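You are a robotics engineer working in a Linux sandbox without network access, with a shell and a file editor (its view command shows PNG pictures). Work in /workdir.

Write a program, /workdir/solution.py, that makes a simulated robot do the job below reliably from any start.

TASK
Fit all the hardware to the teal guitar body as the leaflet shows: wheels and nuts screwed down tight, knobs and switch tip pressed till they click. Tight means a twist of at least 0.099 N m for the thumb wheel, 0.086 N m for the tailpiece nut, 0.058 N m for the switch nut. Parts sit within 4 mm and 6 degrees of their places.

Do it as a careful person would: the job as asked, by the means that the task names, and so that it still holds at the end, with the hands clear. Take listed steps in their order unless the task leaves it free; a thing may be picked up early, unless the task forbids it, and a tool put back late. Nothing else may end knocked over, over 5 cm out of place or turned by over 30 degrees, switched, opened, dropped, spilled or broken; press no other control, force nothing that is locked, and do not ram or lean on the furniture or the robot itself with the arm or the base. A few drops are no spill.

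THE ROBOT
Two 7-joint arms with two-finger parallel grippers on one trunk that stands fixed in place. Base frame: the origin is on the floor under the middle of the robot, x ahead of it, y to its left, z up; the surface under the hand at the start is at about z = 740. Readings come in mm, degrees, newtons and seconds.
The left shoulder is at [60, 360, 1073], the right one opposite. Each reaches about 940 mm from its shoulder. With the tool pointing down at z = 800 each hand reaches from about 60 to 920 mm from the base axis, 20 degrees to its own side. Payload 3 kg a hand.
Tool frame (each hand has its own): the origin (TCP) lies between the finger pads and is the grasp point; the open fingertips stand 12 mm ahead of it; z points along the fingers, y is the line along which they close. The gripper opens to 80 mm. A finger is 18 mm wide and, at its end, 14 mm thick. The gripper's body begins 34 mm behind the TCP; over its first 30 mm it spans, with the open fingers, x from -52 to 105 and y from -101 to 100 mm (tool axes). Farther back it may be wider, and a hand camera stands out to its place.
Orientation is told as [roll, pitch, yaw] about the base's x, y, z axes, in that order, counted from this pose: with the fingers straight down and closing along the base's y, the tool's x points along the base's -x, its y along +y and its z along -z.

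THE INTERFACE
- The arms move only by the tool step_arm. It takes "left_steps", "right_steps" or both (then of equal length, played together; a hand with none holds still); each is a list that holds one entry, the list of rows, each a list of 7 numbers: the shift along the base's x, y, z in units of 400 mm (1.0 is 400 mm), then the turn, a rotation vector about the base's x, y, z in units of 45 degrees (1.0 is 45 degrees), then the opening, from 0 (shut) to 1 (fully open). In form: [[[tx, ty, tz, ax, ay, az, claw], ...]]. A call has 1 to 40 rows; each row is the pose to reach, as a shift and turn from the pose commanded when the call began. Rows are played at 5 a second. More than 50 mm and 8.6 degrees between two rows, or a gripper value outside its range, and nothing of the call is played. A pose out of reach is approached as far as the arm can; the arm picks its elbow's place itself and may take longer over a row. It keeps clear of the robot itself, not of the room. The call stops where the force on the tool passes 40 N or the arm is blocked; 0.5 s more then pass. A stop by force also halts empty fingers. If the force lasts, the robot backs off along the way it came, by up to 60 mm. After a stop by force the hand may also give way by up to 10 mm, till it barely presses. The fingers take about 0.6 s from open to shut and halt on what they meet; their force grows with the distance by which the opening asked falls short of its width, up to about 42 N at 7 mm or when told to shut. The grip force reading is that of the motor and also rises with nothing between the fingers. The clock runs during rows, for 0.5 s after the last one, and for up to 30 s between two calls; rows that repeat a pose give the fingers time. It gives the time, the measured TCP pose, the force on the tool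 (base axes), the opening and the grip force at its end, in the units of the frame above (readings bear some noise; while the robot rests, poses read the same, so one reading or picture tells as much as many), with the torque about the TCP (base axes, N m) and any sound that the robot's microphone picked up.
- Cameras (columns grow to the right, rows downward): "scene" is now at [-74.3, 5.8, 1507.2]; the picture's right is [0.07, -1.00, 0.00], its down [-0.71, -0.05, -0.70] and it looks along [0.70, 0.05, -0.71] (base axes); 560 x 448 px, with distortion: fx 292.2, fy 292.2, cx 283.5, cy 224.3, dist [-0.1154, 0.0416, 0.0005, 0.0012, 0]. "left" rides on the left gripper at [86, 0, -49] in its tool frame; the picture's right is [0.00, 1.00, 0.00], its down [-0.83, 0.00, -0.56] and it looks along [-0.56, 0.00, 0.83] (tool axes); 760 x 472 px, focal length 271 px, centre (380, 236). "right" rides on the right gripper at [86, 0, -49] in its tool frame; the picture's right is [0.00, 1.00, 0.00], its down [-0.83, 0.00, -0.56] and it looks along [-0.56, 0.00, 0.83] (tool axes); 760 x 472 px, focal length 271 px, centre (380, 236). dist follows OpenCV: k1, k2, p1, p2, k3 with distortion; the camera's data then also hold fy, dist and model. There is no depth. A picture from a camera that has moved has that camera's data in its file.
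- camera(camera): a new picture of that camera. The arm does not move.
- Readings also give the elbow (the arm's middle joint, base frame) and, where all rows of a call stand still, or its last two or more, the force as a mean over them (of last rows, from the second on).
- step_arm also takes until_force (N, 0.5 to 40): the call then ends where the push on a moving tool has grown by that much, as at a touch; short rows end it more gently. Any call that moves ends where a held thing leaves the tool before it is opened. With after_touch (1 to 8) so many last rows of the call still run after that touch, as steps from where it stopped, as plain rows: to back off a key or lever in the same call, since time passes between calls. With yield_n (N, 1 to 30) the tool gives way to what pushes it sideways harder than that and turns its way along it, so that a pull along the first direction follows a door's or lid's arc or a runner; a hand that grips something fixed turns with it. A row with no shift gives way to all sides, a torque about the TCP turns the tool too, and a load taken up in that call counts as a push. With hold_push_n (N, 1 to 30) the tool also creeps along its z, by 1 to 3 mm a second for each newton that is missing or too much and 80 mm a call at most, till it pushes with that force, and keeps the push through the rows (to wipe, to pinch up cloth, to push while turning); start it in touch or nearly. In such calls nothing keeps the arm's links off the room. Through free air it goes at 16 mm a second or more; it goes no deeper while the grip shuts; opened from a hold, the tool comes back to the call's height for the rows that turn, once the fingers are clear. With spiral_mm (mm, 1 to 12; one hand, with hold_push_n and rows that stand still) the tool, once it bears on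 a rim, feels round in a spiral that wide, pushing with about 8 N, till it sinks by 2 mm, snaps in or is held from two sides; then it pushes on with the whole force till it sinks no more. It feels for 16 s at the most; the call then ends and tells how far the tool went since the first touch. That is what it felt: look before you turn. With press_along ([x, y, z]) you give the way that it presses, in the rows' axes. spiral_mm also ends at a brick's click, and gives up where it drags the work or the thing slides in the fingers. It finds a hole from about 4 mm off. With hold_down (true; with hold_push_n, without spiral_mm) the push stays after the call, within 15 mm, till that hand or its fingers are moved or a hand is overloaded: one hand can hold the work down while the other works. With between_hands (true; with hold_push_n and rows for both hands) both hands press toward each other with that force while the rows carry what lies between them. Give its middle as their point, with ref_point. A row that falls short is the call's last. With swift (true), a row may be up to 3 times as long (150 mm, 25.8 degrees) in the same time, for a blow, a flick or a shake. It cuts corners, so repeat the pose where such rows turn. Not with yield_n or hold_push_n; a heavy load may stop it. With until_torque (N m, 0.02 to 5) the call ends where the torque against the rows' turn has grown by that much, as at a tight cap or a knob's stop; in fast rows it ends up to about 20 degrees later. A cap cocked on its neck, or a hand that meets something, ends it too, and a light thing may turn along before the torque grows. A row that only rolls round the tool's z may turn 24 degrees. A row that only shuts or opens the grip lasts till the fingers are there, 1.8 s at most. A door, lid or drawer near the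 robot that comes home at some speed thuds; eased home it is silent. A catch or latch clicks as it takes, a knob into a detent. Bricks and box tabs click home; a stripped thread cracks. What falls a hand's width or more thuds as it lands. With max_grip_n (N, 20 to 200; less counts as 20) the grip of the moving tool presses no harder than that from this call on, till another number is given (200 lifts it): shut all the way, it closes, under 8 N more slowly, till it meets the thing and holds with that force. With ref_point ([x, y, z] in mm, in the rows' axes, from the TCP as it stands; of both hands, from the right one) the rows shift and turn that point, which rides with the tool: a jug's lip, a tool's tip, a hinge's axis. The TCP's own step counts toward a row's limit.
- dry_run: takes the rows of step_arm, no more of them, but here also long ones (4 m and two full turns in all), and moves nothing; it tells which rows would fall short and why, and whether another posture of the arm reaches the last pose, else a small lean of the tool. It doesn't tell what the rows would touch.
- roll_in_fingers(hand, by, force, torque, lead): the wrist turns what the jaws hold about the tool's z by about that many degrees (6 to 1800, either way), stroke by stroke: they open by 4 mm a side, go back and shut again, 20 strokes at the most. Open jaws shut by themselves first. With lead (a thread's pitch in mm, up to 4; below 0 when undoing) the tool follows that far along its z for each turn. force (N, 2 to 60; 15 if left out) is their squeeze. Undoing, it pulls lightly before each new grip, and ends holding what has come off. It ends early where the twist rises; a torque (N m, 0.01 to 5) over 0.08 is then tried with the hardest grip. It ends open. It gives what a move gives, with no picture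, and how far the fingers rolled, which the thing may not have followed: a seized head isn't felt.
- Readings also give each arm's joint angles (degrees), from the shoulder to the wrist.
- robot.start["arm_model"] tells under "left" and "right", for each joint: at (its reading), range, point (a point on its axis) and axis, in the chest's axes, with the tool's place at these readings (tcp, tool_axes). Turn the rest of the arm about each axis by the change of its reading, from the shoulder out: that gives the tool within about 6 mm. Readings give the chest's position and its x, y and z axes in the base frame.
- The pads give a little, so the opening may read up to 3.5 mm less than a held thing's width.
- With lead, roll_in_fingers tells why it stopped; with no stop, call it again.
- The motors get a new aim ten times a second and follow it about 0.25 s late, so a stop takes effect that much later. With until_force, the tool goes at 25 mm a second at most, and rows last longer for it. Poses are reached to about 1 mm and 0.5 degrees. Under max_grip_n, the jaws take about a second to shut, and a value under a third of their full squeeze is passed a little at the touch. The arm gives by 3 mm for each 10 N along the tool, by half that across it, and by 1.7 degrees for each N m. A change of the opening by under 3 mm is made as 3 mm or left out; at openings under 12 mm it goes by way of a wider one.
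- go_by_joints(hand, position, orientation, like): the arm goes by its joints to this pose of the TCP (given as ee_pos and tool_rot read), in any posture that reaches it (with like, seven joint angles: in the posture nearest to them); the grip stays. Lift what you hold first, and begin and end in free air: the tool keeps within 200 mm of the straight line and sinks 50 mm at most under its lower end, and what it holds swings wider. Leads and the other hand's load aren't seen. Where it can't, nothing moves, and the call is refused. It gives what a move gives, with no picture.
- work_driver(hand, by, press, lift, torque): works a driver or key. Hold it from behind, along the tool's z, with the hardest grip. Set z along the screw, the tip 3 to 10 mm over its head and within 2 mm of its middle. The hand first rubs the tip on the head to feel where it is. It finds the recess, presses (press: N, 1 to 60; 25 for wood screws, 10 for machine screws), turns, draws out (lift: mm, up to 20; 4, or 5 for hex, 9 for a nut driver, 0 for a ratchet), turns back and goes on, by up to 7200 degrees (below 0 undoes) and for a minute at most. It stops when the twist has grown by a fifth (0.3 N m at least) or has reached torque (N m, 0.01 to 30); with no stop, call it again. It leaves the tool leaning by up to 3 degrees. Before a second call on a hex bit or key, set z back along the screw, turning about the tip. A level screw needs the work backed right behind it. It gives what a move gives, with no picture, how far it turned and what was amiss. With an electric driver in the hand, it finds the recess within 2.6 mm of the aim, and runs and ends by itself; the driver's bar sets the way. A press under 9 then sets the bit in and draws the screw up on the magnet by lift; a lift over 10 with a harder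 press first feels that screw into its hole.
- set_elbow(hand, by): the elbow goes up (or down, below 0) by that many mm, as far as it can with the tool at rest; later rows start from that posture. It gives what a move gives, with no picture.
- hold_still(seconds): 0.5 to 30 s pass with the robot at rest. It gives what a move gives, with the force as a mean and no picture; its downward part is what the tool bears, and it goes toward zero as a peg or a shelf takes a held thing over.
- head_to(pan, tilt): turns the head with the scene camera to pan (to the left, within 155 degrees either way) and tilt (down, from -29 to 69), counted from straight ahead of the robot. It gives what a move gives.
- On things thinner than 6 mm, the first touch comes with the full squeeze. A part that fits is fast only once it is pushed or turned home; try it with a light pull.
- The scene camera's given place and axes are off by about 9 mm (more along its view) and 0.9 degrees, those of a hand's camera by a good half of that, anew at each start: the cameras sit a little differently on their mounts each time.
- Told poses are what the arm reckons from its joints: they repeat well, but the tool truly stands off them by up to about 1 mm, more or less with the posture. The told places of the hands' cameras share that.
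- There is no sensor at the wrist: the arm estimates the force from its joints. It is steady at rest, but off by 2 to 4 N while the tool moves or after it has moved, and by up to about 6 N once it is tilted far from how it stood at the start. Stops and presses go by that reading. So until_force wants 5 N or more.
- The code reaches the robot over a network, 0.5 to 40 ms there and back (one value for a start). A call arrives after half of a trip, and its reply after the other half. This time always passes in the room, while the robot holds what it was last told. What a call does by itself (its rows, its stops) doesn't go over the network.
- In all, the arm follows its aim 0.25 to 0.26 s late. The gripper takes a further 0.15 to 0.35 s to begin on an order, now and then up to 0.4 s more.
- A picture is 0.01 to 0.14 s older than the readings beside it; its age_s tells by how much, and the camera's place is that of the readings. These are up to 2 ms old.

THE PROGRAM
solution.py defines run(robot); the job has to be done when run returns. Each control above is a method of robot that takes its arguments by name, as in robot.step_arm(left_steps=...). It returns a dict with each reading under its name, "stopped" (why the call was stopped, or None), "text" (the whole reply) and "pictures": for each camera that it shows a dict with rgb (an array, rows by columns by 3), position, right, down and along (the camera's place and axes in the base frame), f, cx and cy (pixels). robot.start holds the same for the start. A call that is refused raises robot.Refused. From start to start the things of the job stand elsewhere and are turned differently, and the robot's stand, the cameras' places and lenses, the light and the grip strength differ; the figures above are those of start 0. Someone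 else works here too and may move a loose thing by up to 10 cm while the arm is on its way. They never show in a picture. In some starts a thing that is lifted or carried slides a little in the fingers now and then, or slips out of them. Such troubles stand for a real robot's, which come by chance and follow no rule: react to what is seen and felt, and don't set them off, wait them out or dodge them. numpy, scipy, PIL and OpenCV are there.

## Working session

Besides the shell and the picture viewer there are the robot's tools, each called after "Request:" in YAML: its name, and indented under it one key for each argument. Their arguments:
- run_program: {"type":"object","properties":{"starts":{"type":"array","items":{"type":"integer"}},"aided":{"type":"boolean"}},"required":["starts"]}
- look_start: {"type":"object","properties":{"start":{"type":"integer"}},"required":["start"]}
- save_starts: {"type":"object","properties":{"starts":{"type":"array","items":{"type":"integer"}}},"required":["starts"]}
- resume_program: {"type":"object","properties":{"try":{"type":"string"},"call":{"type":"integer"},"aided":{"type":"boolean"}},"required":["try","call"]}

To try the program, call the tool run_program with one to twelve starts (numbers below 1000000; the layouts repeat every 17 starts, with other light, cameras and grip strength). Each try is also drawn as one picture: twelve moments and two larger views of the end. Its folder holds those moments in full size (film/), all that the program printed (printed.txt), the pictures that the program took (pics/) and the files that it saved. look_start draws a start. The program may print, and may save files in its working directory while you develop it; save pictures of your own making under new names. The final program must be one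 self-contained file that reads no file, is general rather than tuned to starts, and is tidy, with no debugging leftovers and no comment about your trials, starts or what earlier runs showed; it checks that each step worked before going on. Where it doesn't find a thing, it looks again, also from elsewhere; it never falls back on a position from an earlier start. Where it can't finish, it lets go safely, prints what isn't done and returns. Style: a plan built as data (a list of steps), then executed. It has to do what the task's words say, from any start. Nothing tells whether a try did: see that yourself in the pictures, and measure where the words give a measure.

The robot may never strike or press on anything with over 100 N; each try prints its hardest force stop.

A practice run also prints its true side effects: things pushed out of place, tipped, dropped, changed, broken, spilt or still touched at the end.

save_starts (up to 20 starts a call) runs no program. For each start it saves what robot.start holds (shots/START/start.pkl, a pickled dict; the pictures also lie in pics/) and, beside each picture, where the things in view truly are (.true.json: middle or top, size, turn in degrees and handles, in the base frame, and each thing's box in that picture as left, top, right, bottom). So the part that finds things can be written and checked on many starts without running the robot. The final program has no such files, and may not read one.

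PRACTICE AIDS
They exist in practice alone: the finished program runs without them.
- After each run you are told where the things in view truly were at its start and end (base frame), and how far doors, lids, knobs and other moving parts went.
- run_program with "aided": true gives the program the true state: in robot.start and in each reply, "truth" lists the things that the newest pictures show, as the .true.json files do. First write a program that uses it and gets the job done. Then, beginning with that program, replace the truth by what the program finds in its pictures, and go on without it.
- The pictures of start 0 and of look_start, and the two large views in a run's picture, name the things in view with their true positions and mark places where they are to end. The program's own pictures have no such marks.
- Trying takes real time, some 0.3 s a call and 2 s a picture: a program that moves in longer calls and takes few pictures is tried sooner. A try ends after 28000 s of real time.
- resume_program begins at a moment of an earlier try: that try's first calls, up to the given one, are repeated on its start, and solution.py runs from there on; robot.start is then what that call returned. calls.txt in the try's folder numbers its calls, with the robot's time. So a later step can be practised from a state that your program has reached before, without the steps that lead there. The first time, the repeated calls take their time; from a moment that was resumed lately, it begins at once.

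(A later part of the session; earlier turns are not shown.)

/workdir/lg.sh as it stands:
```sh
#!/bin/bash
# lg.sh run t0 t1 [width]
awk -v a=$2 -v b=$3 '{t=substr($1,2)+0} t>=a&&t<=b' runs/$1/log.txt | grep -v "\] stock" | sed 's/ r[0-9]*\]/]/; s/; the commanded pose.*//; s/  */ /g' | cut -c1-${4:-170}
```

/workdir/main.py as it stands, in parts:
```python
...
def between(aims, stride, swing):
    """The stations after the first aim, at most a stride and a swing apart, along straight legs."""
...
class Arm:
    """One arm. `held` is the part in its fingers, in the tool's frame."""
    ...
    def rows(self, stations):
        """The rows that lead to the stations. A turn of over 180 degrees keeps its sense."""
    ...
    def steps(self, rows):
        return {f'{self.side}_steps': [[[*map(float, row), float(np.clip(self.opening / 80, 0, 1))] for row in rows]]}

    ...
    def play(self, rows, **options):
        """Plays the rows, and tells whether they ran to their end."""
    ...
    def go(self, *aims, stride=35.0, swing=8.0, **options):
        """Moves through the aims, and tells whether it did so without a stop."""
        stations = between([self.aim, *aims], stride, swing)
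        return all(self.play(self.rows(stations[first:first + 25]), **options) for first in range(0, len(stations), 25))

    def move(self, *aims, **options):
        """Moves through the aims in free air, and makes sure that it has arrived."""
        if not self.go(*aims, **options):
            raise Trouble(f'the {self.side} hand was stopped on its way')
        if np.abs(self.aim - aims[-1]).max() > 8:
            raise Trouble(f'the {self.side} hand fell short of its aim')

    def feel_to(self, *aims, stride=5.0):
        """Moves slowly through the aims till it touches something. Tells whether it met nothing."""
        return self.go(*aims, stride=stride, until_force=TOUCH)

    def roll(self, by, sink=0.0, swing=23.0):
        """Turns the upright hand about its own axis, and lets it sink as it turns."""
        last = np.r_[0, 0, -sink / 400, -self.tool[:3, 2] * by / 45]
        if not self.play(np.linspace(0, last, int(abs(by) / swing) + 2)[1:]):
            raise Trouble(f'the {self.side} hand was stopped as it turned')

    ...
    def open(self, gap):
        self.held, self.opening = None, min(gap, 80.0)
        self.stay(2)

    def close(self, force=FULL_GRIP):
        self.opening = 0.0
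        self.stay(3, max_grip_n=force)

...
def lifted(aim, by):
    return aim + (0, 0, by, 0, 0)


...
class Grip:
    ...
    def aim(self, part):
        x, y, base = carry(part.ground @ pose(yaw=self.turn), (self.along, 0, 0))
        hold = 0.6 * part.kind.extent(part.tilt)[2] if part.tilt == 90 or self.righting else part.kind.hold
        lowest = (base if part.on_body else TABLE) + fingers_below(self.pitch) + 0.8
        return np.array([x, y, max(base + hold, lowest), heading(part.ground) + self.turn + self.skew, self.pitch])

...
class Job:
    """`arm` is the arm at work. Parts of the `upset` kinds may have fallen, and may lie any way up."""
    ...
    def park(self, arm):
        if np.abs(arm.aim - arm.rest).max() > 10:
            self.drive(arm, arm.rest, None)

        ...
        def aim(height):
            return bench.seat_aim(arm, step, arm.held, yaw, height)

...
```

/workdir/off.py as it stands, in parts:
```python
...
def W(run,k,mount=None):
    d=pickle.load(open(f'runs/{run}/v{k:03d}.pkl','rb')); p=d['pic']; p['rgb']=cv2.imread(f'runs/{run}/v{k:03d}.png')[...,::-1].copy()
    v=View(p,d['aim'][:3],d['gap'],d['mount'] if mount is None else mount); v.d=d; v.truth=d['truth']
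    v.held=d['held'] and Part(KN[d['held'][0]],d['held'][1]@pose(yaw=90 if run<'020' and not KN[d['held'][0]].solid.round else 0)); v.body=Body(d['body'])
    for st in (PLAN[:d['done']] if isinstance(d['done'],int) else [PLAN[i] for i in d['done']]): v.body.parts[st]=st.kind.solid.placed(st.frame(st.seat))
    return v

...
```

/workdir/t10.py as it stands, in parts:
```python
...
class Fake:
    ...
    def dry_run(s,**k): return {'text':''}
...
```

```bash
cd /workdir && ./lg.sh 022_start4 2040 2204 170 | grep -v "] look"; echo; ./lg.sh 022_start11 125 395 150 | grep -v "] look" | cut -c1-150
```

```text
[2041 #1483] took tailpiece nut [-0.1 0.1 0.4 -0.1 -0.1] 21.00
[2046 #1486] DROPPED tailpiece nut [471.4 -34. 837.8 -17.8 0.2]
[2048 #1487] PRINT tailpiece nut: the tailpiece nut has left the fingers; looking again
[2058 #1493] body anew [495.8 10.7 782.2] -83.51 0.85
[2068 #1499] body anew [496.7 10.1 782.5] -83.70 0.85
[2079 #1503] track [496.4 10.3 782.5] -83.63 0.86
[2079 #1503] in place tailpiece nut 0.15 [-0.3 -0. 15. ]
[2081 #1507] track [496.4 10.2 782.7] -83.67 0.82
[2081 #1507] in place tailpiece nut 0.36 [ 0. -0. 13.5]
[2085 #1511] track [496.4 10.4 782.6] -83.74 0.83
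[2085 #1511] in place tailpiece nut 0.12 [ 0.1 -0. 14. ]
[2104 #1523] way tailpiece nut [ 441.6 -115.8 787.2] 0 right Grip(turn=30, pitch=0, skew=0, along=0, room=7, righting=0) None
[2110 #1528] inspect tailpiece nut [ 441.6 -115.3 787.2] [-0. 0.4 0.1] 0.61 [('tailpiece nut', 0.61)]
[2114 #1530] took tailpiece nut [ 0.8 -0.3 0.1 0.3 -0.1] 20.60
[2119 #1535] hold 0.88 [-1.6 -0. 0.5] [ 0. 2.3 -0. ] 20.60
[2119 #1535] track [496.4 10.6 782.8] -83.69 0.81
[2122 #1538] lowered True 22.71 [ 0.5 -0.4 0.5 0.4 -0.5] 1.30
[2128 #1539] > step_arm the right tool went since the first touch: [0.0, -0.1, -0.1] / stopped in row 10 (right hand): it sank and bears again, or is held from two sides
[2128 #1539] spiral 20.91 [ 0.6 -0.6 -1.3 0.5 -0.5] 0.90
[2133 #1545] track [496.3 10.8 782.9] -83.55 0.79
[2133 #1545] in place tailpiece nut 0.56 [ 0.3 0.1 21.8]
[2150 #1551] stroke 20 288.00 0.02 [ 0.3 -0.3 -0.6]
[2159 #1556] stroke 20 288.00 0.00 [-0.1 0.3 -1. ]
[2168 #1560] > step_arm stopped in row 13 (right hand): the force on the tool passed its limit at 48 N (the readings are from after the stop)
[2168 #1560] PRINT tailpiece nut: the right hand was stopped as it turned; looking again
[2182 #1568] body anew [575.8 12.4 782.1] -87.14 0.86
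[2192 #1574] body anew [576.4 11.7 782.4] -87.20 0.84
[2200 #1578] track [576.2 11.8 782.6] -87.13 0.84
[2200 #1578] in place tailpiece nut 0.53 [ 0.1 0.2 20.4]
[2204 #1582] track [576. 11.9 782.7] -87.15 0.78
[2204 #1582] in place tailpiece nut 0.45 [-0.1 -0.1 20.7]
[2204 #1582] PRINT tailpiece nut: the tailpiece nut is not on its thread; looking again
[2204 #1582] PRINT FAILED the tailpiece nut could not be fitted
[2204 #1582] DONE tailpiece nut
[2204 #1582] way black pickup [405.1 349.6 755. ] 0 left Grip(turn=270, pitch=0, skew=0, along=0, room=7, righting=0) None

[132 #62] DROPPED thumb wheel [692.9 42.6 837.8 163.6 10.1]
[134 #63] PRINT thumb wheel: the thumb wheel has left the fingers; looking again
[145 #69] body anew [665.8 86.1 782.1] -90.07 0.90
[148 #73] body anew [665.9 86.1 781.9] -90.06 0.90
[156 #77] track [665.3 85.7 782.4] -90.11 0.92
[156 #77] in place thumb wheel 0.26 [ 0.1 -0.1 7.4]
[158 #81] track [665.5 85.8 782.4] -90.11 0.92
[158 #81] in place thumb wheel 0.28 [ 0. -0.1 7.3]
[162 #85] track [665.4 85.9 781.9] -90.07 0.87
[162 #85] in place thumb wheel 0.29 [-0. -0. 2.2]
[174 #95] drag [-8.4 23.4] left [688.7 8.3 790.1 -0.1 0. ]
[208 #101] > step_arm stopped in row 5 (left hand): the force on the tool changed by as much as was asked
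[216 #108] body anew [665.8 86. 781.9] -90.06 0.90
[218 #112] body anew [665.8 86.1 781.8] -90.04 0.90
[218 #112] way thumb wheel [ 674.7 -232.1 743.9] 0 right Grip(turn=15, pitch=10, skew=0, along=0, room=7, righting=0) None
[237 #119] inspect thumb wheel [ 674.9 -231.9 743.9] [ 0.3 0.2 -0. ] 0.76 [('thumb wheel', 0.76), ('tailpiece nut', 0.0), ('switch nut', 0.0), ('cream
[241 #121] took thumb wheel [ 0.4 -0.2 0. -0.1 0.1] 20.70
[250 #126] hold 0.67 [-1.3 0.1 0.4] [-0. -0. 0.] 20.70
[250 #126] track [666. 87.1 782. ] -90.10 0.92
[254 #129] > step_arm stopped in row 6 (right hand): the force on the tool changed by as much as was asked
[254 #129] lowered False 25.53 [ 0.1 -0.2 18.1 -0. 0.2] -0.70
[258 #130] > step_arm the right tool went since the first touch: [-0.7, -0.3, -18.5] / stopped in row 10 (right hand): it sank and bears again, or is 
[258 #130] spiral 7.23 [-0.5 -0.2 -0.2 -0. -0.1] 0.60
[272 #139] track [665.3 86.3 782.2] -90.08 0.90
[272 #139] in place thumb wheel 0.65 [ 0. -0.1 7.2]
[287 #145] stroke 20 288.00 -0.05 [ 0.4 -0.1 -0.8]
[297 #150] stroke 20 288.00 0.10 [-0.2 -0.5 -1.3]
[307 #155] stroke 20 288.00 -0.02 [ 0.1 -0.2 -0.1]
[317 #160] stroke 20 288.00 -0.10 [-0.4 -0.5 -0.9]
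[328 #165] stroke 20 288.00 -0.01 [ 0.7 -0.3 -0.2]
[338 #170] stroke 20 288.00 -0.12 [-0.3 -0.3 -0.5]
[348 #175] stroke 20 288.00 0.07 [ 0.5 -0.8 -0.2]
[358 #180] stroke 20 288.00 0.01 [-0.2 -0.1 -0.7]
[368 #185] stroke 20 288.00 -0.02 [-0. -1.1 -0.4]
[377 #190] stroke 34 12 0.24 [-0.7 -0.5 0.1]
[381 #193] stroke 34 12 0.11 [-0.9 -0.5 0.2]
[386 #196] stroke 34 12 0.18 [-0.8 -0.3 0. ]
[392 #201] track [665.3 85.9 782. ] -90.03 0.92
[392 #201] in place thumb wheel 0.61 [ 0.1 -0. 2.4]
[392 #201] DONE thumb wheel
[392 #201] way black pickup [609.2 507.2 754.9] 0 left Grip(turn=270, pitch=0, skew=0, along=0, room=7, righting=0) None
```

```bash
cd /workdir && ./lg.sh 022_start4 2100 2204 170 | grep "] look\|unwind"; ls runs/022_start4 | grep -v "^v[0-9]\|^state" ; sed -n '1546,1562p' runs/022_start4/calls.txt | cut -c1-260
```

```text
[2104 #1523] look 330 right [508.7 -82. 888.7 -0.1 25.3] [ 54 26 -28 112 24 70 13]
[2110 #1528] look 331 right [ 441.5 -116.2 836.5 29.7 -0.1] [ 60 12 -25 146 14 23 -7]
[2119 #1535] look 332 right [525.9 121.7 837.8 -38.4 -0.2] [ 73 43 -30 98 28 47 68]
[2133 #1545] look 333 right [525. 121.6 836.6 -52.9 0.2] [ 74 44 -32 98 30 47 81]
[2182 #1568] look 334 left [504.9 79.2 899.8 -0. 9.8] [ 62 17 -31 125 18 50 18]
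[2192 #1574] look 335 right [595.6 -56.8 899.4 -0.3 10.2] [ 66 37 -44 103 33 64 8]
[2200 #1578] look 336 right [612.2 120.1 836.6 14.1 0.1] [ 66 55 -34 78 34 57 10]
[2204 #1582] look 337 right [611.8 121.4 836.4 -58. 0. ] [ 72 60 -45 77 45 61 78]
calls.txt
film
film.png
log.txt
pics
printed.txt
solution.py
1546 2139.2 s step_arm
1547 2141.9 s step_arm
1548 2143.4 s step_arm
1549 2145.1 s step_arm
1550 2148.2 s step_arm
1551 2149.5 s step_arm
1552 2152.6 s step_arm
1553 2153.3 s step_arm
1554 2155.0 s step_arm
1555 2158.2 s step_arm
1556 2159.3 s step_arm
1557 2162.5 s step_arm
1558 2163.2 s step_arm
1559 2164.9 s step_arm
1560 2167.9 s step_arm
1561 2170.4 s step_arm
1562 2171.3 s step_arm
```

```bash
cd /workdir && grep -H "passed its limit\|blocked" runs/019_*/log.txt runs/02[0-2]_*/log.txt | sed 's/runs.//; s/.log.txt//; s/ r[0-9]*\]/]/; s/the force on the tool//; s/(the readings.*//' | cut -c1-150; grep -h "stroke" runs/022_start4/log.txt | head -3; sed -n '1560,1566p' runs/022_start4/calls.txt; cat runs/022_start4/printed.txt | head -0; ls runs/022_start4/film
```

```text
019_start0:[1342 #841]    > step_arm stopped in row 1 (right hand):  passed its limit at 40 N 
019_start1:[613 #329]    > step_arm stopped in row 9 (left hand):  passed its limit at 40 N 
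019_start10:[773 #437]    > step_arm stopped in row 10 (right hand):  passed its limit at 40 N 
019_start10:[776 #438]    > step_arm stopped in row 9 (right hand):  passed its limit at 40 N 
019_start11:[950 #610]    > step_arm stopped in row 8 (left hand):  passed its limit at 40 N 
019_start16:[733 #421]    > step_arm stopped in row 10 (right hand):  passed its limit at 40 N 
019_start16:[735 #422]    > step_arm stopped in row 7 (right hand):  passed its limit at 40 N 
019_start16:[781 #447]    > step_arm stopped in row 8 (right hand):  passed its limit at 40 N 
019_start16:[886 #502]    > step_arm stopped in row 9 (right hand):  passed its limit at 40 N 
019_start5:[526 #301]    > step_arm stopped in row 10 (right hand):  passed its limit at 40 N 
019_start5:[556 #316]    > step_arm stopped in row 11 (right hand):  passed its limit at 40 N 
019_start5:[780 #457]    > step_arm stopped in row 9 (right hand):  passed its limit at 40 N 
019_start5:[782 #458]    > step_arm stopped in row 11 (right hand):  passed its limit at 40 N 
019_start5:[839 #488]    > step_arm stopped in row 8 (right hand):  passed its limit at 40 N 
019_start8:[991 #590]    > step_arm stopped in row 9 (right hand):  passed its limit at 40 N 
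020_start6:[288 #186]    > step_arm stopped in row 9 (left hand):  passed its limit at 40 N 
020_start9:[97 #65]    > step_arm stopped in row 20 (left hand):  passed its limit at 40 N 
022_start4:[2168 #1560]    > step_arm stopped in row 13 (right hand):  passed its limit at 48 N 
022_start8:[834 #557]    > step_arm stopped in row 1 (right hand):  passed its limit at 40 N 
022_start8:[888 #598]    > step_arm stopped in row 1 (right hand):  passed its limit at 40 N 
[2150 #1551 r5853] stroke 20 288.00 0.02 [ 0.3 -0.3 -0.6]
[2159 #1556 r5889] stroke 20 288.00 0.00 [-0.1  0.3 -1. ]
1560 2167.9 s step_arm
1561 2170.4 s step_arm
1562 2171.3 s step_arm
1563 2171.4 s dry_run
1564 2176.2 s step_arm
1565 2176.2 s dry_run
1566 2180.5 s step_arm
00_0s.png
01_47s.png
02_159s.png
03_250s.png
04_383s.png
05_603s.png
06_933s.png
07_1149s.png
08_1417s.png
09_1745s.png
10_2265s.png
11_2678s.png
```

```bash
cd /workdir && ./lg.sh 019_start10 700 800 150 | cut -c1-150; echo; ./lg.sh 019_start5 470 560 150| cut -c1-150; echo; ./lg.sh 020_start9 85 100 150;  ./lg.sh 020_start6 275 290 150; sed -n '/def stroke/,/return/p' src_019/*job*.py
```

```text
[703 #405] look 37 right [518.3 95.6 836.1 -53.9 0.1]
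[703 #405] track [559.7 -11.6 782.2] -89.99 0.85
[703 #405] in place tailpiece nut 0.67 [ 0.3 -0. 22.2]
[720 #411] stroke 20 288.00 0.04
[730 #416] stroke 20 288.00 -0.02
[740 #421] stroke 20 288.00 0.01
[750 #426] stroke 20 288.00 -0.01
[760 #431] stroke 20 288.00 -0.06
[771 #436] stroke 20 288.00 0.07
[773 #437] > step_arm stopped in row 10 (right hand): the force on the tool passed its limit at 40 N (the readings are from after the stop)
[776 #438] > step_arm stopped in row 9 (right hand): the force on the tool passed its limit at 40 N (the readings are from after the stop)
[776 #438] PRINT tailpiece nut: the right hand was stopped on its way; looking again
[783 #444] look 38 right [565.7 -11.4 909.3 -0.1 10. ]
[783 #444] body anew [581.3 25.1 782.3] -68.47 0.89
[790 #448] look 39 right [504.1 109.3 836.4 43.7 0.1]
[790 #448] track [581.3 25.2 782.1] -68.54 0.90
[790 #448] in place tailpiece nut 0.62 [ 0.2 0.1 16.5]
[794 #452] look 40 right [504. 110. 836.1 -40.3 0.2]
[794 #452] track [581.1 25.1 782.3] -68.56 0.82
[794 #452] in place tailpiece nut 0.59 [ 0.4 -0.3 16.4]

[479 #274] look 25 right [ 497.7 -309.6 794.9 0.1 -0.1]
[479 #274] inspect tailpiece nut [ 497.5 -309.1 745.3] [ 0.2 0.5 -0. ] [('thumb wheel', 0.0), ('tailpiece nut', 0.75), ('switch nut', 0.0), ('cream kn
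[483 #276] took tailpiece nut [ 0.6 -0.5 -0.3 -0.4 -0.1] 20.70
[488 #281] look 26 right [501.4 50.8 836.8 -43.2 0.1]
[488 #281] hold 0.85 [-0.4 -0. 1.5] [ 0. 1.7 -0. ] 20.70
[488 #281] track [462.7 -57.9 782.2] -88.43 0.89
[492 #284] lowered True 22.35 [ 0.2 -0.6 0.1 -0.3 0.2] 0.60
[497 #285] > step_arm the right tool went since the first touch: [0.0, 0.0, -0.2] / stopped in row 10 (right hand): it sank and bears again, or is hel
[497 #285] spiral 22.15 [ 0.2 -0.6 -0.1 -0.3 0.2] 0.80
[501 #291] look 27 right [500.8 50. 836.2 -56.1 0.1]
[501 #291] track [462.5 -57.9 781.9] -88.35 0.87
[501 #291] in place tailpiece nut 0.64 [ 0.3 0.2 22. ]
[518 #297] stroke 20 288.00 -0.01
[526 #301] > step_arm stopped in row 10 (right hand): the force on the tool passed its limit at 40 N (the readings are from after the stop)
[528 #302] stroke 20 288.00 0.03
[538 #307] stroke 20 288.00 0.06
[548 #312] stroke 20 288.00 0.00
[556 #316] > step_arm stopped in row 11 (right hand): the force on the tool passed its limit at 40 N (the readings are from after the stop)
[557 #317] stroke 20 288.00 0.01

[86 #61] took gold pickup [ 0. -0.4 -0.1 -0. 0.2] 70.00
[97 #65] > step_arm stopped in row 20 (left hand): the force on the tool passed its limit at 40 N (the readings are from after the stop)
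[276 #176] look 19 left [309.9 258.3 916.3 0.7 10.1]
[278 #180] look 20 left [370.3 154.5 889.4 -0.2 24.9]
[278 #180] way tailpiece nut [334.3 197. 750.7] 90 left Grip(turn=0, pitch=50, skew=0.0, along=5, room=7, righting=90) [388.3 181.1 755.9 -90. -30. ]
[285 #185] look 21 left [381.9 225.5 797.5 30.3 50.1]
[285 #185] inspect tailpiece nut [334.7 197.4 750.7] [ 0.5 0.4 -0. ] 0.69 [('tailpiece nut', 0.69)]
[288 #186] > step_arm stopped in row 9 (left hand): the force on the tool passed its limit at 40 N (the readings are from after the stop)
[288 #186] PRINT Stopping: the fingers met something beside the tailpiece nut.
        def stroke(force, by, swing):
            """Turns the part, and tells the twist that falls away as the fingers open."""
            if arm.aim[3] - by < first[3] - sweep - 2:
                arm.roll(first[3] - arm.aim[3])
                arm.move(first)
            arm.close(force)
            if not arm.spans(width):
                raise Trouble(f'the fingers did not get hold of the {step.kind.name}')
            arm.roll(-by, step.lead * by / 360, swing)
            twist = arm.twist
            arm.open(width + 8)
            note('stroke', force, by, round(twist - arm.twist, 3))
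            return twist - arm.twist
```

```bash
cd /workdir && cp main.py solution.py && cat >> solution.py <<'E'

np.set_printoptions(precision=1, suppress=True, linewidth=250)
def note(*a): pass
def run(robot):
    job = Job(robot); arm = job.arms[1]; job.park(job.arms[0])
    log = open('log.txt', 'w')
    T = [0]
    rd = Arm.read
    def read(self, reply):
        rd(self, reply); self.t = reply['t']; self.f = reply[self.side + '_ft_force']; self.el = reply[self.side + '_elbow']; self.txt = reply['text']
    Arm.read = read
    def say(tag):
        log.write(f"{tag} t{arm.t - T[0]:.1f} {arm.aim} {np.array(arm.joints)} el{np.array(arm.el).round()} F{np.array(arm.f)}\n"); log.flush(); T[0] = arm.t
    for like in (None, [74, 44, -32, 98, 30, 47, 81]):
        arm.move(np.array([525, 121.6, 950, -53, 0.]))
        if like:
            arm.read(robot.go_by_joints(hand='right', position=[525, 121.6, 950], orientation=[0, 0, -53], like=like)); say('joints')
        arm.move(np.array([525, 121.6, 840, -53, 0.])); say('there')
        first = np.array([525, 121.6, 840, 235, 0.])
        arm.move(first); say('first')
        for k in range(4):
            arm.roll(-288, 1); say('down')
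            log.write(robot.dry_run(**arm.steps(arm.rows(between([arm.aim, first], 150, 45))))['text'][:300].replace('\n', ' / ') + '\n')
            arm.roll(first[3] - arm.aim[3], arm.aim[2] - first[2]); say('back')
            arm.move(first); say('first')
        for k in range(6):
            arm.roll(-48); say('part')
E
echo ok
```

```text
ok
```

Request:
run_program:
  starts: [4]
  aided: true

```text
start 4: the program ran to its end; ended at 99 s after 55 calls; force stops 0; side effects: none; picture: runs/023_start4/film.png
truly, at the start (base frame, mm): guitar body middle [495.0, 6.0, 775.0], turned -84.0 degrees; gold pickup middle [557.0, 365.0, 755.0], turned 154.0 degrees; pickup ring middle [385.0, 276.0, 744.0], turned 93.0 degrees; black pickup middle [405.0, 350.0, 755.0], turned -92.0 degrees; pickup ring middle [434.0, 481.0, 744.0], turned -106.0 degrees; guitar bridge middle [773.0, 388.0, 747.0], turned 43.0 degrees; tailpiece middle [782.0, 163.0, 746.0], turned 107.0 degrees; switch ring middle [405.0, -399.0, 759.0], turned -79.0 degrees; thumb wheel middle [494.0, -247.0, 744.0], turned -55.0 degrees; tailpiece nut middle [382.0, -281.0, 745.0], turned -139.0 degrees; thumb wheel middle [539.0, -422.0, 744.0], turned 138.0 degrees; tailpiece nut middle [447.0, -285.0, 745.0], turned 139.0 degrees; cream knob middle [476.0, -377.0, 748.0], turned -112.0 degrees; cream knob middle [618.0, -384.0, 748.0], turned 16.0 degrees; black knob middle [555.0, -327.0, 748.0], turned 90.0 degrees; black knob middle [615.0, -254.0, 748.0], turned 81.0 degrees
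truly, at the end (base frame, mm): guitar body middle [495.0, 6.0, 775.0], turned -84.0 degrees; gold pickup middle [557.0, 365.0, 755.0], turned 154.0 degrees; pickup ring middle [385.0, 276.0, 744.0], turned 93.0 degrees; black pickup middle [405.0, 350.0, 755.0], turned -92.0 degrees; pickup ring middle [434.0, 481.0, 744.0], turned -106.0 degrees; guitar bridge middle [773.0, 388.0, 747.0], turned 43.0 degrees; tailpiece middle [782.0, 163.0, 746.0], turned 107.0 degrees; switch ring middle [405.0, -399.0, 759.0], turned -79.0 degrees; thumb wheel middle [494.0, -247.0, 744.0], turned -55.0 degrees; tailpiece nut middle [382.0, -281.0, 745.0], turned -139.0 degrees; tailpiece nut middle [447.0, -285.0, 745.0], turned 139.0 degrees; cream knob middle [618.0, -384.0, 748.0], turned 16.0 degrees; black knob middle [555.0, -327.0, 748.0], turned 90.0 degrees; black knob middle [615.0, -254.0, 748.0], turned 81.0 degrees; switch nut middle [651.0, -317.0, 744.0], turned -48.0 degrees; white lead middle [458.0, 615.0, 743.0]
```

```bash
cd /workdir; sed 's/  */ /g' runs/023_start4/log.txt | cut -c1-170
```

```text
there t7.8 [524.8 122. 839.9 -52.9 0. ] [ 31.9 39.3 15.8 98.6 -14.3 44.2 107.6] el[ 270. -203. 1267.] F[-1.3 0.3 -1.4]
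first t8.3 [525. 121.7 840.7 234.8 0. ] [ -1.4 60. 59.5 95. -58.6 61.4 -157.7] el[ 356. -296. 1195.] F[-0.3 -0.7 -1.1]
down t3.1 [525.3 121.5 839.3 -53.5 -0.3] [ 31.5 39.4 16.4 98.6 -15.3 44.2 108.9] el[ 271. -204. 1267.] F[-1.7 0.1 -0.3]
every row is in reach
back t3.1 [525.5 121.8 839.9 235.5 -0.1] [ -1.3 60. 59.4 94.9 -58.4 61.3 -158.6] el[ 356. -295. 1195.] F[-0.8 0. 0.1]
first t0.7 [524.5 121.6 840. 235. -0.1] [ -1.3 59.9 59.3 95.1 -58.3 61.2 -158. ] el[ 356. -296. 1195.] F[ 0.1 0.8 -1.3]
down t3.1 [525.4 121.7 839.3 -53.5 0. ] [ 30.8 39.6 17.1 98.4 -15.5 44.5 108.8] el[ 273. -205. 1266.] F[-1. 1. -0.7]
every row is in reach
back t3.1 [525.4 122. 839.8 235.8 -0.6] [ -1.4 60.9 60.3 94.3 -59.1 62.6 -158.7] el[ 358. -296. 1191.] F[ 1.1 0.4 -0.5]
first t0.8 [524.6 121.4 839.8 234.4 0.1] [ -1.8 60.5 60.1 95.2 -59.4 61.6 -157. ] el[ 357. -298. 1193.] F[-0.7 1.5 -1.9]
down t3.2 [524.6 121.7 839.1 -53.8 -0.1] [ 30.4 39.6 17.5 98.7 -16. 44.2 109.5] el[ 273. -206. 1266.] F[-0.2 -0.1 -1.6]
every row is in reach
back t3.2 [524.5 121.2 839.4 235.6 -0.2] [ -2. 61.1 60.7 95. -60.1 62.4 -157.8] el[ 358. -298. 1190.] F[-0.3 0.6 -0.7]
first t0.7 [524.9 121.4 840.4 234.8 0.2] [ -2.3 61.1 60.8 95.2 -59.9 61.8 -157.2] el[ 359. -300. 1191.] F[-0.1 1. -0.8]
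down t3.1 [525.1 121.6 838.9 -54.1 0. ] [ 30.1 39.7 17.8 98.7 -16.3 44.2 109.9] el[ 274. -207. 1266.] F[ 0.6 0.3 -1.5]
every row is in reach
back t3.1 [524.7 121.6 841. 236.2 -0.1] [ -2.2 61.3 61.1 94.8 -59.9 62.5 -158.7] el[ 359. -299. 1190.] F[-1.1 0. 0.4]
first t0.9 [525.2 121.6 839.8 234.6 0.1] [ -2. 61.1 60.6 95. -60.1 62. -156.9] el[ 359. -299. 1190.] F[ 0.8 0.2 -0.6]
part t1.1 [525.6 121.7 840.3 186.4 0.2] [ 0.7 57. 55.8 95.5 -54.6 58.4 -110.8] el[ 349. -288. 1206.] F[ 0.4 1. -1.9]
part t1.1 [524.7 121.4 840. 138.2 0.1] [ 4.4 52.7 50. 96.3 -48.3 54.9 -65.2] el[ 338. -275. 1222.] F[-0.9 0.3 -1.4]
part t1.1 [525.5 121.6 839.6 89.9 -0.1] [ 10. 48.2 42.2 96.8 -40.1 51.1 -21. ] el[ 323. -258. 1238.] F[ 0. -0.6 -1.8]
part t1.1 [525.7 121.8 839.8 42.2 0.1] [ 15.3 45.1 35.6 97.2 -33.5 48.9 23.4] el[ 309. -242. 1249.] F[-0.3 0.5 -1.2]
part t1.2 [526. 121.6 839.2 -5.7 -0.1] [ 22.8 41.8 26.4 97.9 -24.7 46.2 66.5] el[ 291. -223. 1259.] F[-0.6 -0.4 -1.9]
part t1.1 [525.3 121.5 838.9 -53.9 -0.3] [ 29.8 39.8 18.2 98.6 -17.1 44.3 110.4] el[ 275. -207. 1266.] F[-1.4 1.4 -1.7]
joints t3.6 [525.3 121.3 950. -53.1 0.2] [ 76.6 33.3 -36.2 96.9 22.9 57.2 85.3] el[ 161. -148. 1301.] F[-0.5 0.9 -1.4]
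there t1.5 [524.9 121.6 840.1 -53.1 -0.2] [ 72.6 43. -30.3 97.7 27.7 47.2 82.8] el[ 180. -117. 1256.] F[-1. 0.5 -0.4]
first t8.5 [524.8 121.6 840.1 235.2 0.1] [ 26. 40.5 22.6 98.6 -20.9 44.9 -176.6] el[ 283. -216. 1264.] F[ 0.4 -0.1 -2.4]
down t3.1 [526.1 121.7 838.9 -53.7 -0.3] [ 72.7 43.1 -30.4 97.9 28. 46.6 83.2] el[ 179. -117. 1255.] F[-0.7 -0.5 -1. ]
every row is in reach
back t3.4 [525.6 121.9 840.1 235.7 0.1] [ 26.1 40.6 22.4 98.4 -20.6 44.9 -177.3] el[ 283. -216. 1263.] F[-1. 0.3 -1.4]
first t0.7 [524.8 121.6 840.1 235.1 0.1] [ 26.2 40.4 22.3 98.6 -20.5 44.8 -176.7] el[ 282. -216. 1264.] F[ 0.1 0.2 -1.3]
down t3.1 [525. 121. 838.9 -53.3 0. ] [ 72.5 42.8 -30.2 98.2 28. 46.4 82.7] el[ 180. -118. 1256.] F[-0.5 0.1 -0.8]
every row is in reach
back t3.1 [524.5 122.3 840.2 236. -0.2] [ 25.4 40.8 23.3 98.2 -21.2 45.6 -177.3] el[ 284. -217. 1263.] F[-0.7 -0.6 -1.5]
first t0.7 [525.5 120.7 840.2 234.6 0.1] [ 25.7 40.6 22.9 98.6 -21.3 45. -175.8] el[ 284. -217. 1263.] F[-1.1 -0.5 -0.5]
down t3.1 [525.1 121.2 838.3 -54.3 -0.2] [ 72.4 43. -30.1 97.8 27.6 47. 84. ] el[ 181. -117. 1255.] F[ 0. 1.7 -1.3]
every row is in reach
back t3.1 [525.6 120.7 840.7 235.9 0. ] [ 25.7 40.5 22.8 98.6 -21.3 45.1 -177.1] el[ 283. -217. 1264.] F[-0.6 -0.3 -0.2]
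first t0.7 [524.8 121.6 839. 234.7 -0.4] [ 25.8 40.8 22.8 98.2 -20.7 45.6 -176.3] el[ 284. -216. 1262.] F[ 0.4 -0.5 -1.1]
down t3.2 [524.3 122.1 838.7 -53.6 0.2] [ 71.9 42.9 -29.5 97.7 27.6 47.3 83.2] el[ 182. -118. 1256.] F[-0.2 1. -1. ]
every row is in reach
back t3.2 [524.4 122. 840.1 235.7 -0.1] [ 25.6 40.7 23.1 98.3 -20.8 45.4 -177.2] el[ 284. -217. 1263.] F[-1. 0.2 -0.3]
first t0.7 [525.6 121.7 840. 234.6 0.2] [ 25.9 40.6 22.7 98.5 -20.9 44.9 -176.1] el[ 283. -216. 1263.] F[ 0.7 -0.5 0.7]
part t1.1 [525.1 121.2 840.2 186.4 0.1] [ 34.3 38.6 13. 99.2 -11.5 43.2 -133.5] el[ 264. -198. 1270.] F[-0.6 0. -1.2]
part t1.3 [526.1 120.7 840.2 138.4 -0.4] [ 41.2 38. 5.2 99. -4.1 43.2 -90.1] el[ 250. -184. 1271.] F[-0.7 0. -0.9]
part t1.1 [525.4 120.4 839.1 90.1 -0.3] [ 49.9 38. -4.5 99.2 4.6 42.9 -47.2] el[ 232. -166. 1271.] F[-0.2 0.1 -0.6]
part t1.1 [525.3 120.9 839.2 42.4 0. ] [ 57.1 38.7 -12.5 99. 11.6 43.5 -3.6] el[ 216. -151. 1269.] F[ 0. 0.5 -1.3]
part t1.1 [525.9 121.4 840.1 -6. 0.3] [ 65.8 40.7 -22.5 98.2 20.9 45.4 39.3] el[ 197. -132. 1263.] F[-0.1 0.4 -1.2]
part t1.1 [525.2 121.2 839.5 -53.6 0.1] [ 72.3 42.8 -30. 97.9 27.9 46.9 83.1] el[ 181. -118. 1256.] F[-1.3 0.6 -0.6]
```

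```bash
cd /workdir && sed -n '296,303p' runs/019_start5/calls.txt; cp main.py solution.py && cat >> solution.py <<'E'

np.set_printoptions(precision=1, suppress=True, linewidth=250)
def note(*a): pass
def run(robot):
    log = open('log.txt', 'w'); T = [0]; rd = Arm.read
    def read(self, reply):
        rd(self, reply); self.t = reply['t']; self.f = reply[self.side + '_ft_force']; self.q = reply[self.side + '_ft_torque']; self.txt = reply['text']; self.stop = reply['stopped']
    Arm.read = read
    job = Job(robot); arm = job.arms[1]; arm.opening = 0
    def say(tag):
        log.write(f"{tag} t{arm.t - T[0]:.1f} {arm.aim} {np.array(arm.joints).round()} F{np.array(arm.f)} Q{np.array(arm.q)*1000} g{arm.gap} {arm.stop or ''}\n"); log.flush(); T[0] = arm.t
        if arm.stop: log.write(arm.txt[:1500] + '\n')
    say('start'); first = arm.aim.copy()
    def roll(by, sink, swing=23):
        last = np.r_[0, 0, -sink / 400, -arm.tool[:3, 2] * by / 45]
        return arm.play(np.linspace(0, last, int(abs(by) / swing) + 2)[1:])
    for k in range(4):
        roll(-288, 1); say('down')
        arm.open(29.6); say('open')
        roll(first[3] - arm.aim[3], arm.aim[2] - first[2]); say('back')
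        arm.go(first); say('first'); arm.close(20); say('closed')
E
```

```text
296 517.0 s step_arm
297 518.3 s step_arm
298 521.5 s step_arm
299 522.2 s step_arm
300 524.1 s step_arm
301 526.5 s step_arm
302 528.2 s step_arm
303 530.4 s step_arm
```

Request:
resume_program:
  try: "019_start5"
  call: 300
  aided: true

```text
start 5: the program ran to its end; ended at 564 s after 20 calls; force stops 1, the hardest at 40 N; side effects: gb nut0 is still touched; picture: runs/024_start5/film.png
truly, at the start (base frame, mm): guitar body middle [462.0, -63.0, 775.0], turned -88.0 degrees; gold pickup middle [326.0, 305.0, 755.0], turned -27.0 degrees; pickup ring middle [580.0, 403.0, 744.0], turned -11.0 degrees; black pickup middle [415.0, 202.0, 755.0], turned -1.0 degrees; pickup ring middle [464.0, 321.0, 744.0], turned 92.0 degrees; guitar bridge middle [679.0, 197.0, 747.0], turned 144.0 degrees; tailpiece middle [602.0, 222.0, 746.0], turned 1.0 degrees; switch ring middle [359.0, -366.0, 759.0], turned -112.0 degrees; thumb wheel middle [279.0, -168.0, 744.0], turned -179.0 degrees; tailpiece nut middle [498.0, -309.0, 745.0], turned -37.0 degrees; thumb wheel middle [505.0, -401.0, 744.0], turned -144.0 degrees; tailpiece nut middle [456.0, -372.0, 745.0], turned 156.0 degrees; cream knob middle [295.0, -384.0, 748.0], turned -135.0 degrees; cream knob middle [711.0, -509.0, 748.0], turned 102.0 degrees; black knob middle [624.0, -503.0, 748.0], turned 160.0 degrees; black knob middle [397.0, -300.0, 748.0], turned -57.0 degrees
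truly, at the end (base frame, mm): guitar body middle [461.0, -63.0, 775.0], turned -88.0 degrees; gold pickup middle [326.0, 305.0, 755.0], turned -27.0 degrees; pickup ring middle [580.0, 403.0, 744.0], turned -11.0 degrees; black pickup middle [415.0, 202.0, 755.0], turned -1.0 degrees; pickup ring middle [464.0, 321.0, 744.0], turned 92.0 degrees; guitar bridge middle [460.0, -3.0, 800.0], turned 92.0 degrees; tailpiece middle [460.0, 48.0, 791.0], turned 92.0 degrees; switch ring middle [359.0, -366.0, 759.0], turned -112.0 degrees; thumb wheel middle [423.0, -4.0, 789.0], turned 92.0 degrees; tailpiece nut middle [500.0, 50.0, 805.0], turned 28.0 degrees; thumb wheel middle [497.0, -2.0, 789.0], turned 71.0 degrees; tailpiece nut middle [456.0, -372.0, 745.0], turned 156.0 degrees; cream knob middle [295.0, -384.0, 748.0], turned -135.0 degrees; cream knob middle [711.0, -509.0, 748.0], turned 102.0 degrees; black knob middle [624.0, -503.0, 748.0], turned 160.0 degrees; black knob middle [397.0, -300.0, 748.0], turned -57.0 degrees
```

```bash
cd /workdir; sed 's/  */ /g' runs/024_start5/log.txt | cut -c1-200 | grep -v "^left"
```

```text
start t524.1 [500.4 50.2 809.7 231.5 -0.1] [ -15. 61. 64. 110. -68. 58. -150.] F[ 1.2 -0.3 0.4] Q[-20. 80. -60.] g21.6 
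down t2.4 [499.5 50. 809. 60.1 0.2] [ -1. 45. 46. 112. -47. 44. 13.] F[-1.3 -3.5 0.2] Q[ 50. 40. -240.] g21.3 stopped in row 10 (right hand): the force on the tool passed its limit at 40 N (the readin
t: 526.5
right_ee_pos: [499.5, 50.0, 809.0]
right_tool_rot: [0.0, 0.2, 60.1]
right_ft_force: [-1.3, -3.5, 0.2]
right_ft_torque: [0.05, 0.04, -0.24]
right_finger_gap: 21.3
right_finger_force: 22.1
right_joint angles: [-1.3, 44.9, 45.7, 112.3, -47.1, 43.7, 12.6]
right_elbow: [325.0, -306.8, 1256.0]
right joints allow a turn about the tool's z of: [170.0, -230.0]
chest position: [-0.1, 0.2, 1072.9]
chest axes: [[1.0, 0.0, 0.0001], [0.0, 1.0, 0.0], [-0.0001, 0.0, 1.0]]
head pan, tilt: [0.0, 50.1]
stops so far: 1, the hardest at 40 N
stopped in row 10 (right hand): the force on the tool passed its limit at 40 N (the readings are from after the stop); the commanded pose is now the measured one
open t1.3 [500.5 50. 808.9 60.1 0.2] [ -1. 45. 46. 112. -47. 44. 12.] F[ 0.9 -1.2 0.4] Q[-20. 220. 0.] g29.4 
back t2.1 [500.3 50.6 809.8 231.9 -0.2] [ -15. 62. 64. 110. -68. 59. -150.] F[ 0.8 -0.6 -0.5] Q[-30. 20. -20.] g29.4 
first t0.8 [500.2 49.2 809.6 231.5 -0.2] [ -15. 61. 64. 110. -68. 59. -150.] F[ 1.4 -0.6 -0.2] Q[ 50. 220. 50.] g29.4 
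closed t1.7 [499.3 50. 809.5 231. -0.2] [ -15. 61. 64. 110. -68. 58. -149.] F[-1.9 -1.2 0.4] Q[ 70. 60. -80.] g21.6 
down t3.2 [500.1 49.6 809.1 -56.9 -0.2] [ 20. 35. 22. 114. -23. 35. 115.] F[-3.4 -2.1 1.1] Q[200. -50. 100.] g21.0 
open t1.2 [500.1 49.6 809.1 -56.9 -0.2] [ 20. 35. 22. 114. -23. 35. 115.] F[ 0.9 -0.8 -0.1] Q[ 80. 80. -60.] g30.0 
back t3.1 [500.7 49.1 808.9 232. -0.2] [ -14. 60. 62. 110. -66. 57. -151.] F[1.2 0.7 1.7] Q[-160. -20. 110.] g30.0 
first t0.7 [500.7 50.8 810.1 231.2 -0.5] [ -14. 60. 62. 110. -66. 57. -150.] F[1.1 0.3 1. ] Q[ -40. -190. -70.] g30.0 
closed t1.8 [500.5 51. 810.1 231.2 -0.5] [ -14. 60. 62. 110. -66. 57. -150.] F[1.1 0.1 1.1] Q[ -20. -190. -110.] g21.6 
down t3.1 [499.9 49.6 809.1 -57.2 0.3] [ 23. 34. 20. 115. -19. 34. 113.] F[-0.2 -5.2 -0.1] Q[ 150. 50. -130.] g21.0 
open t1.5 [499.9 49.6 809.1 -57.3 0.3] [ 23. 34. 20. 115. -19. 34. 113.] F[ 0.8 -1.2 0. ] Q[ 70. 20. -110.] g30.0 
back t3.2 [500. 50.7 809.8 232.1 0.1] [ -14. 59. 62. 110. -65. 55. -152.] F[ 0.2 0.8 -0.5] Q[-50. 100. 40.] g30.0 
first t0.7 [500.1 50.8 809.8 231.2 -0.3] [ -13. 58. 61. 110. -64. 56. -151.] F[-1. 0.5 -0.2] Q[-130. -110. 20.] g30.0 
closed t1.7 [500.1 51. 809.9 231.3 -0.3] [ -13. 58. 61. 110. -64. 56. -151.] F[-0.1 2.6 -0.3] Q[ -10. -120. -50.] g21.6 
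down t3.2 [499.8 50.2 809.2 -57. -0.3] [ 24. 34. 19. 115. -19. 34. 113.] F[-2.8 -0.7 1. ] Q[ -80. -130. -100.] g21.6 
open t2.2 [499.8 50.2 809.2 -57.2 -0.3] [ 24. 34. 19. 115. -19. 34. 113.] F[ 0.5 -0.3 0.6] Q[ 70. 50. -60.] g29.4 
back t3.1 [500.8 50.6 809. 232.3 -0.4] [ -13. 58. 61. 110. -64. 56. -152.] F[ 1.1 0.3 -0.1] Q[90. 90. 30.] g29.4 
first t0.8 [500.1 50.2 809.5 231.1 -0.2] [ -13. 58. 61. 110. -64. 55. -151.] F[0.6 0.4 0.2] Q[110. 100. 70.] g29.4 
closed t1.7 [499.7 50.5 809.4 231.1 -0.2] [ -13. 58. 61. 110. -64. 55. -150.] F[1.6 3.3 0.4] Q[ 90. 0. -20.] g21.3 
```

```bash
cd /workdir && cp main.py solution.py && cat >> solution.py <<'E'

np.set_printoptions(precision=1, suppress=True, linewidth=250)
def note(*a): pass
def run(robot):
    log = open('log.txt', 'w'); T = [0]; rd = Arm.read
    def read(self, reply):
        rd(self, reply); self.t = reply['t']; self.f = reply[self.side + '_ft_force']; self.el = reply[self.side + '_elbow']; self.txt = reply['text']; self.stop = reply['stopped']
    Arm.read = read
    job = Job(robot); arm = job.arms[1]; job.park(job.arms[0]); arm.opening = 30
    def say(tag):
        log.write(f"{tag} t{arm.t - T[0]:.1f} {arm.aim} {np.array(arm.joints).round()} el{np.array(arm.el).round()} F{np.array(arm.f)} {arm.stop or ''} {[l for l in arm.txt.splitlines() if 'short' in l]}\n"); log.flush(); T[0] = arm.t
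    def rows(by, sink): return np.linspace(0, np.r_[0, 0, -sink / 400, -arm.tool[:3, 2] * by / 45], int(abs(by) / 23) + 2)[1:]
    x, y = 525.3, 121.6
    for like in ([78, 34, -38, 97, 24, 57, 83], [86, 37, -46, 97, 30, 58, 80], [96, 42, -55, 97, 38, 60, 75]):
        arm.move(np.array([x, y, 950, -53, 0.]))
        try: arm.read(robot.go_by_joints(hand='right', position=[x, y, 950], orientation=[0, 0, -53], like=like)); say('joints')
        except robot.Refused as e: log.write(str(e)[:200] + '\n')
        arm.move(np.array([x, y, 836.6, -53, 0.])); say('there')
        first = np.array([x, y, 813.4, 235, 0.])
        arm.move(lifted(first, 23)); arm.feel_to(first); say('first')
        for k in range(4):
            log.write(robot.dry_run(**arm.steps(rows(-288, 1)))['text'][:300].replace('\n', ' / ') + '\n')
            arm.play(rows(-288, 1)); say('down')
            if k == 3 or arm.stop: break
            arm.play(rows(first[3] - arm.aim[3], arm.aim[2] - first[2])); arm.go(first); say('first')
        arm.go(lifted(arm.aim, 40))
E
```

```text
(no output)
```

Request:
run_program:
  starts: [4]
  aided: true

```text
start 4: the program ran to its end; ended at 121 s after 65 calls; force stops 0; side effects: none; picture: runs/025_start4/film.png
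truly, at the start (base frame, mm): guitar body middle [495.0, 6.0, 775.0], turned -84.0 degrees; gold pickup middle [557.0, 365.0, 755.0], turned 154.0 degrees; pickup ring middle [385.0, 276.0, 744.0], turned 93.0 degrees; black pickup middle [405.0, 350.0, 755.0], turned -92.0 degrees; pickup ring middle [434.0, 481.0, 744.0], turned -106.0 degrees; guitar bridge middle [773.0, 388.0, 747.0], turned 43.0 degrees; tailpiece middle [782.0, 163.0, 746.0], turned 107.0 degrees; switch ring middle [405.0, -399.0, 759.0], turned -79.0 degrees; thumb wheel middle [494.0, -247.0, 744.0], turned -55.0 degrees; tailpiece nut middle [382.0, -281.0, 745.0], turned -139.0 degrees; thumb wheel middle [539.0, -422.0, 744.0], turned 138.0 degrees; tailpiece nut middle [447.0, -285.0, 745.0], turned 139.0 degrees; cream knob middle [476.0, -377.0, 748.0], turned -112.0 degrees; cream knob middle [618.0, -384.0, 748.0], turned 16.0 degrees; black knob middle [555.0, -327.0, 748.0], turned 90.0 degrees; black knob middle [615.0, -254.0, 748.0], turned 81.0 degrees
truly, at the end (base frame, mm): guitar body middle [495.0, 6.0, 775.0], turned -84.0 degrees; gold pickup middle [557.0, 365.0, 755.0], turned 154.0 degrees; pickup ring middle [385.0, 276.0, 744.0], turned 93.0 degrees; black pickup middle [405.0, 350.0, 755.0], turned -92.0 degrees; pickup ring middle [434.0, 481.0, 744.0], turned -106.0 degrees; guitar bridge middle [773.0, 388.0, 747.0], turned 43.0 degrees; tailpiece middle [782.0, 163.0, 746.0], turned 107.0 degrees; switch ring middle [405.0, -399.0, 759.0], turned -79.0 degrees; thumb wheel middle [494.0, -247.0, 744.0], turned -55.0 degrees; tailpiece nut middle [382.0, -281.0, 745.0], turned -139.0 degrees; thumb wheel middle [539.0, -422.0, 744.0], turned 138.0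 degrees; tailpiece nut middle [447.0, -285.0, 745.0], turned 139.0 degrees; cream knob middle [476.0, -377.0, 748.0], turned -112.0 degrees; cream knob middle [618.0, -384.0, 748.0], turned 16.0 degrees; black knob middle [555.0, -327.0, 748.0], turned 90.0 degrees; black knob middle [615.0, -254.0, 748.0], turned 81.0 degrees
```

```bash
cd /workdir; sed 's/  */ /g' runs/025_start4/log.txt | cut -c1-170 | grep -v "every row" ; grep -c "every row" runs/025_start4/log.txt; python - <<'E'
from off import *
a=W('022_start4',333); b=W('022_start4',336); c=W('022_start4',334)
im=np.vstack([np.hstack([a.picture['rgb'],b.picture['rgb']]),np.hstack([c.picture['rgb'],W('022_start4',335).picture['rgb']])])
cv2.imwrite('v/a.png',im[...,::-1])
E
```

```text
joints t8.8 [525.3 122. 950.1 -53.1 0. ] [ 76. 34. -36. 96. 23. 58. 86.] el[ 161. -148. 1299.] F[-0.4 -0.3 -1.2] []
there t1.3 [525.6 120.7 835.8 -53.1 0.1] [ 72. 43. -30. 98. 28. 46. 82.] el[ 181. -117. 1255.] F[-1.2 0.1 -0.8] []
first t9.9 [525.9 121.3 813.3 235.1 -0.3] [ 26. 44. 22. 98. -22. 44. -176.] el[ 292. -211. 1249.] F[-1.1 0.7 -1.1] []
down t3.2 [525.1 121.5 812.6 -53.2 0.2] [ 74. 47. -32. 97. 33. 46. 80.] el[ 179. -105. 1238.] F[ 0.6 0.8 -1.5] []
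first t3.8 [524.6 122.2 812.6 234.7 0. ] [ 26. 44. 22. 98. -22. 43. -175.] el[ 291. -211. 1249.] F[-0.6 -0.5 -1.8] []
down t3.1 [524.8 121.8 812.1 -53.7 0. ] [ 73. 46. -31. 97. 32. 45. 81.] el[ 180. -106. 1240.] F[ 0.1 0.3 -1.1] []
first t3.8 [525.1 121.9 813.1 234.8 0.1] [ 27. 44. 22. 98. -22. 43. -176.] el[ 291. -210. 1249.] F[-0.1 0. -1.4] []
down t3.2 [525.5 120.6 811.6 -53.5 -0.2] [ 74. 47. -32. 97. 32. 46. 81.] el[ 180. -105. 1238.] F[ 0.1 1. -0.8] []
first t3.8 [526.3 121. 813.6 234.8 -0.2] [ 27. 44. 21. 98. -21. 43. -176.] el[ 291. -210. 1249.] F[-0.1 1.3 -0.6] []
down t3.1 [525.6 121.1 811.9 -53.8 0.4] [ 73. 47. -31. 97. 32. 45. 81.] el[ 181. -106. 1239.] F[ 0.3 0.5 -1.4] []
joints t2.9 [525.3 121.6 949.6 -52.9 -0.2] [ 82. 36. -44. 96. 28. 59. 82.] el[ 148. -134. 1292.] F[-0.5 0.7 -1.2] []
there t1.3 [525.7 121.8 837.6 -52.9 0.2] [ 78. 46. -38. 97. 36. 49. 78.] el[ 165. -103. 1245.] F[-1.5 0.2 -0.4] []
first t9.8 [525.7 121.3 813.5 234.8 -0.1] [ 33. 42. 14. 98. -14. 42. -180.] el[ 276. -196. 1254.] F[ 0.2 0.7 -0.1] []
down t3.1 [525.8 120. 812.3 -53.7 0.1] [ 78. 49. -38. 97. 39. 48. 77.] el[ 166. -94. 1230.] F[-0.2 0.7 0.1] []
first t3.8 [525.9 121.5 812.5 234.8 0. ] [ 34. 42. 14. 98. -14. 42. -181.] el[ 275. -194. 1254.] F[ 0.1 0.2 -1.6] []
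down t3.1 [525.5 120.9 811.5 -53.7 0.3] [ 79. 50. -38. 97. 40. 48. 76.] el[ 163. -92. 1228.] F[-0.5 -0.3 -0.5] []
first t3.9 [525.5 121.4 813.6 234.6 -0.1] [ 32. 42. 15. 98. -15. 42. -180.] el[ 278. -198. 1254.] F[-0.1 0.9 -1.1] []
down t3.2 [525.5 120.7 812.4 -53.8 0.6] [ 78. 49. -37. 97. 39. 48. 77.] el[ 167. -95. 1231.] F[ 0.7 0.2 -0.4] []
first t3.8 [525.4 121.1 812.8 234.4 0.2] [ 33. 42. 14. 98. -14. 41. -180.] el[ 276. -195. 1255.] F[-0.7 1. -1.2] []
down t3.1 [525.2 120.8 811.7 -53.8 0.1] [ 79. 50. -38. 97. 39. 48. 77.] el[ 164. -92. 1229.] F[-0.1 -1.2 -0.6] []
joints t3.0 [525.2 121.7 949.6 -53.1 0.1] [ 89. 41. -53. 96. 37. 62. 78.] el[ 130. -115. 1278.] F[-0.3 0.3 -0.4] []
there t1.3 [525. 121.9 836.7 -53.1 0. ] [ 85. 51. -46. 96. 44. 53. 74.] el[ 145. -86. 1229.] F[-0.9 1.2 -0.4] []
first t9.9 [525. 121.2 813.5 234.7 0. ] [ 41. 41. 5. 99. -5. 41. -186.] el[ 257. -177. 1258.] F[0.2 0.2 0.4] []
down t3.1 [525.4 121.6 812. -53.6 0. ] [ 85. 54. -46. 95. 47. 52. 73.] el[ 146. -77. 1212.] F[-0.9 -0.1 -0.3] []
first t3.9 [525.9 121.2 814.3 234.9 0. ] [ 42. 41. 4. 98. -4. 41. -186.] el[ 255. -175. 1258.] F[-0.1 0.9 -1.9] []
down t3.1 [525.7 121.3 813. -53.9 -0.2] [ 85. 54. -46. 95. 48. 52. 73.] el[ 144. -76. 1211.] F[ 0.5 0.9 -1.3] []
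first t3.8 [525.2 121. 813.4 234.7 0.2] [ 42. 41. 4. 99. -4. 40. -186.] el[ 255. -175. 1259.] F[ 0.2 0.2 -0.8] []
down t3.3 [525.4 121.2 812.2 -53.6 -0.2] [ 85. 54. -46. 96. 47. 52. 73.] el[ 146. -78. 1213.] F[0. 0.8 0.1] []
first t3.8 [524.9 121.3 812.5 234.9 0.2] [ 42. 41. 4. 99. -4. 40. -186.] el[ 255. -175. 1258.] F[-1.2 0.6 -1.1] []
down t3.1 [525.1 121.7 812. -53.7 0.1] [ 85. 54. -46. 96. 48. 52. 73.] el[ 145. -77. 1213.] F[ 0.3 -0.3 -0.2] []
12
```

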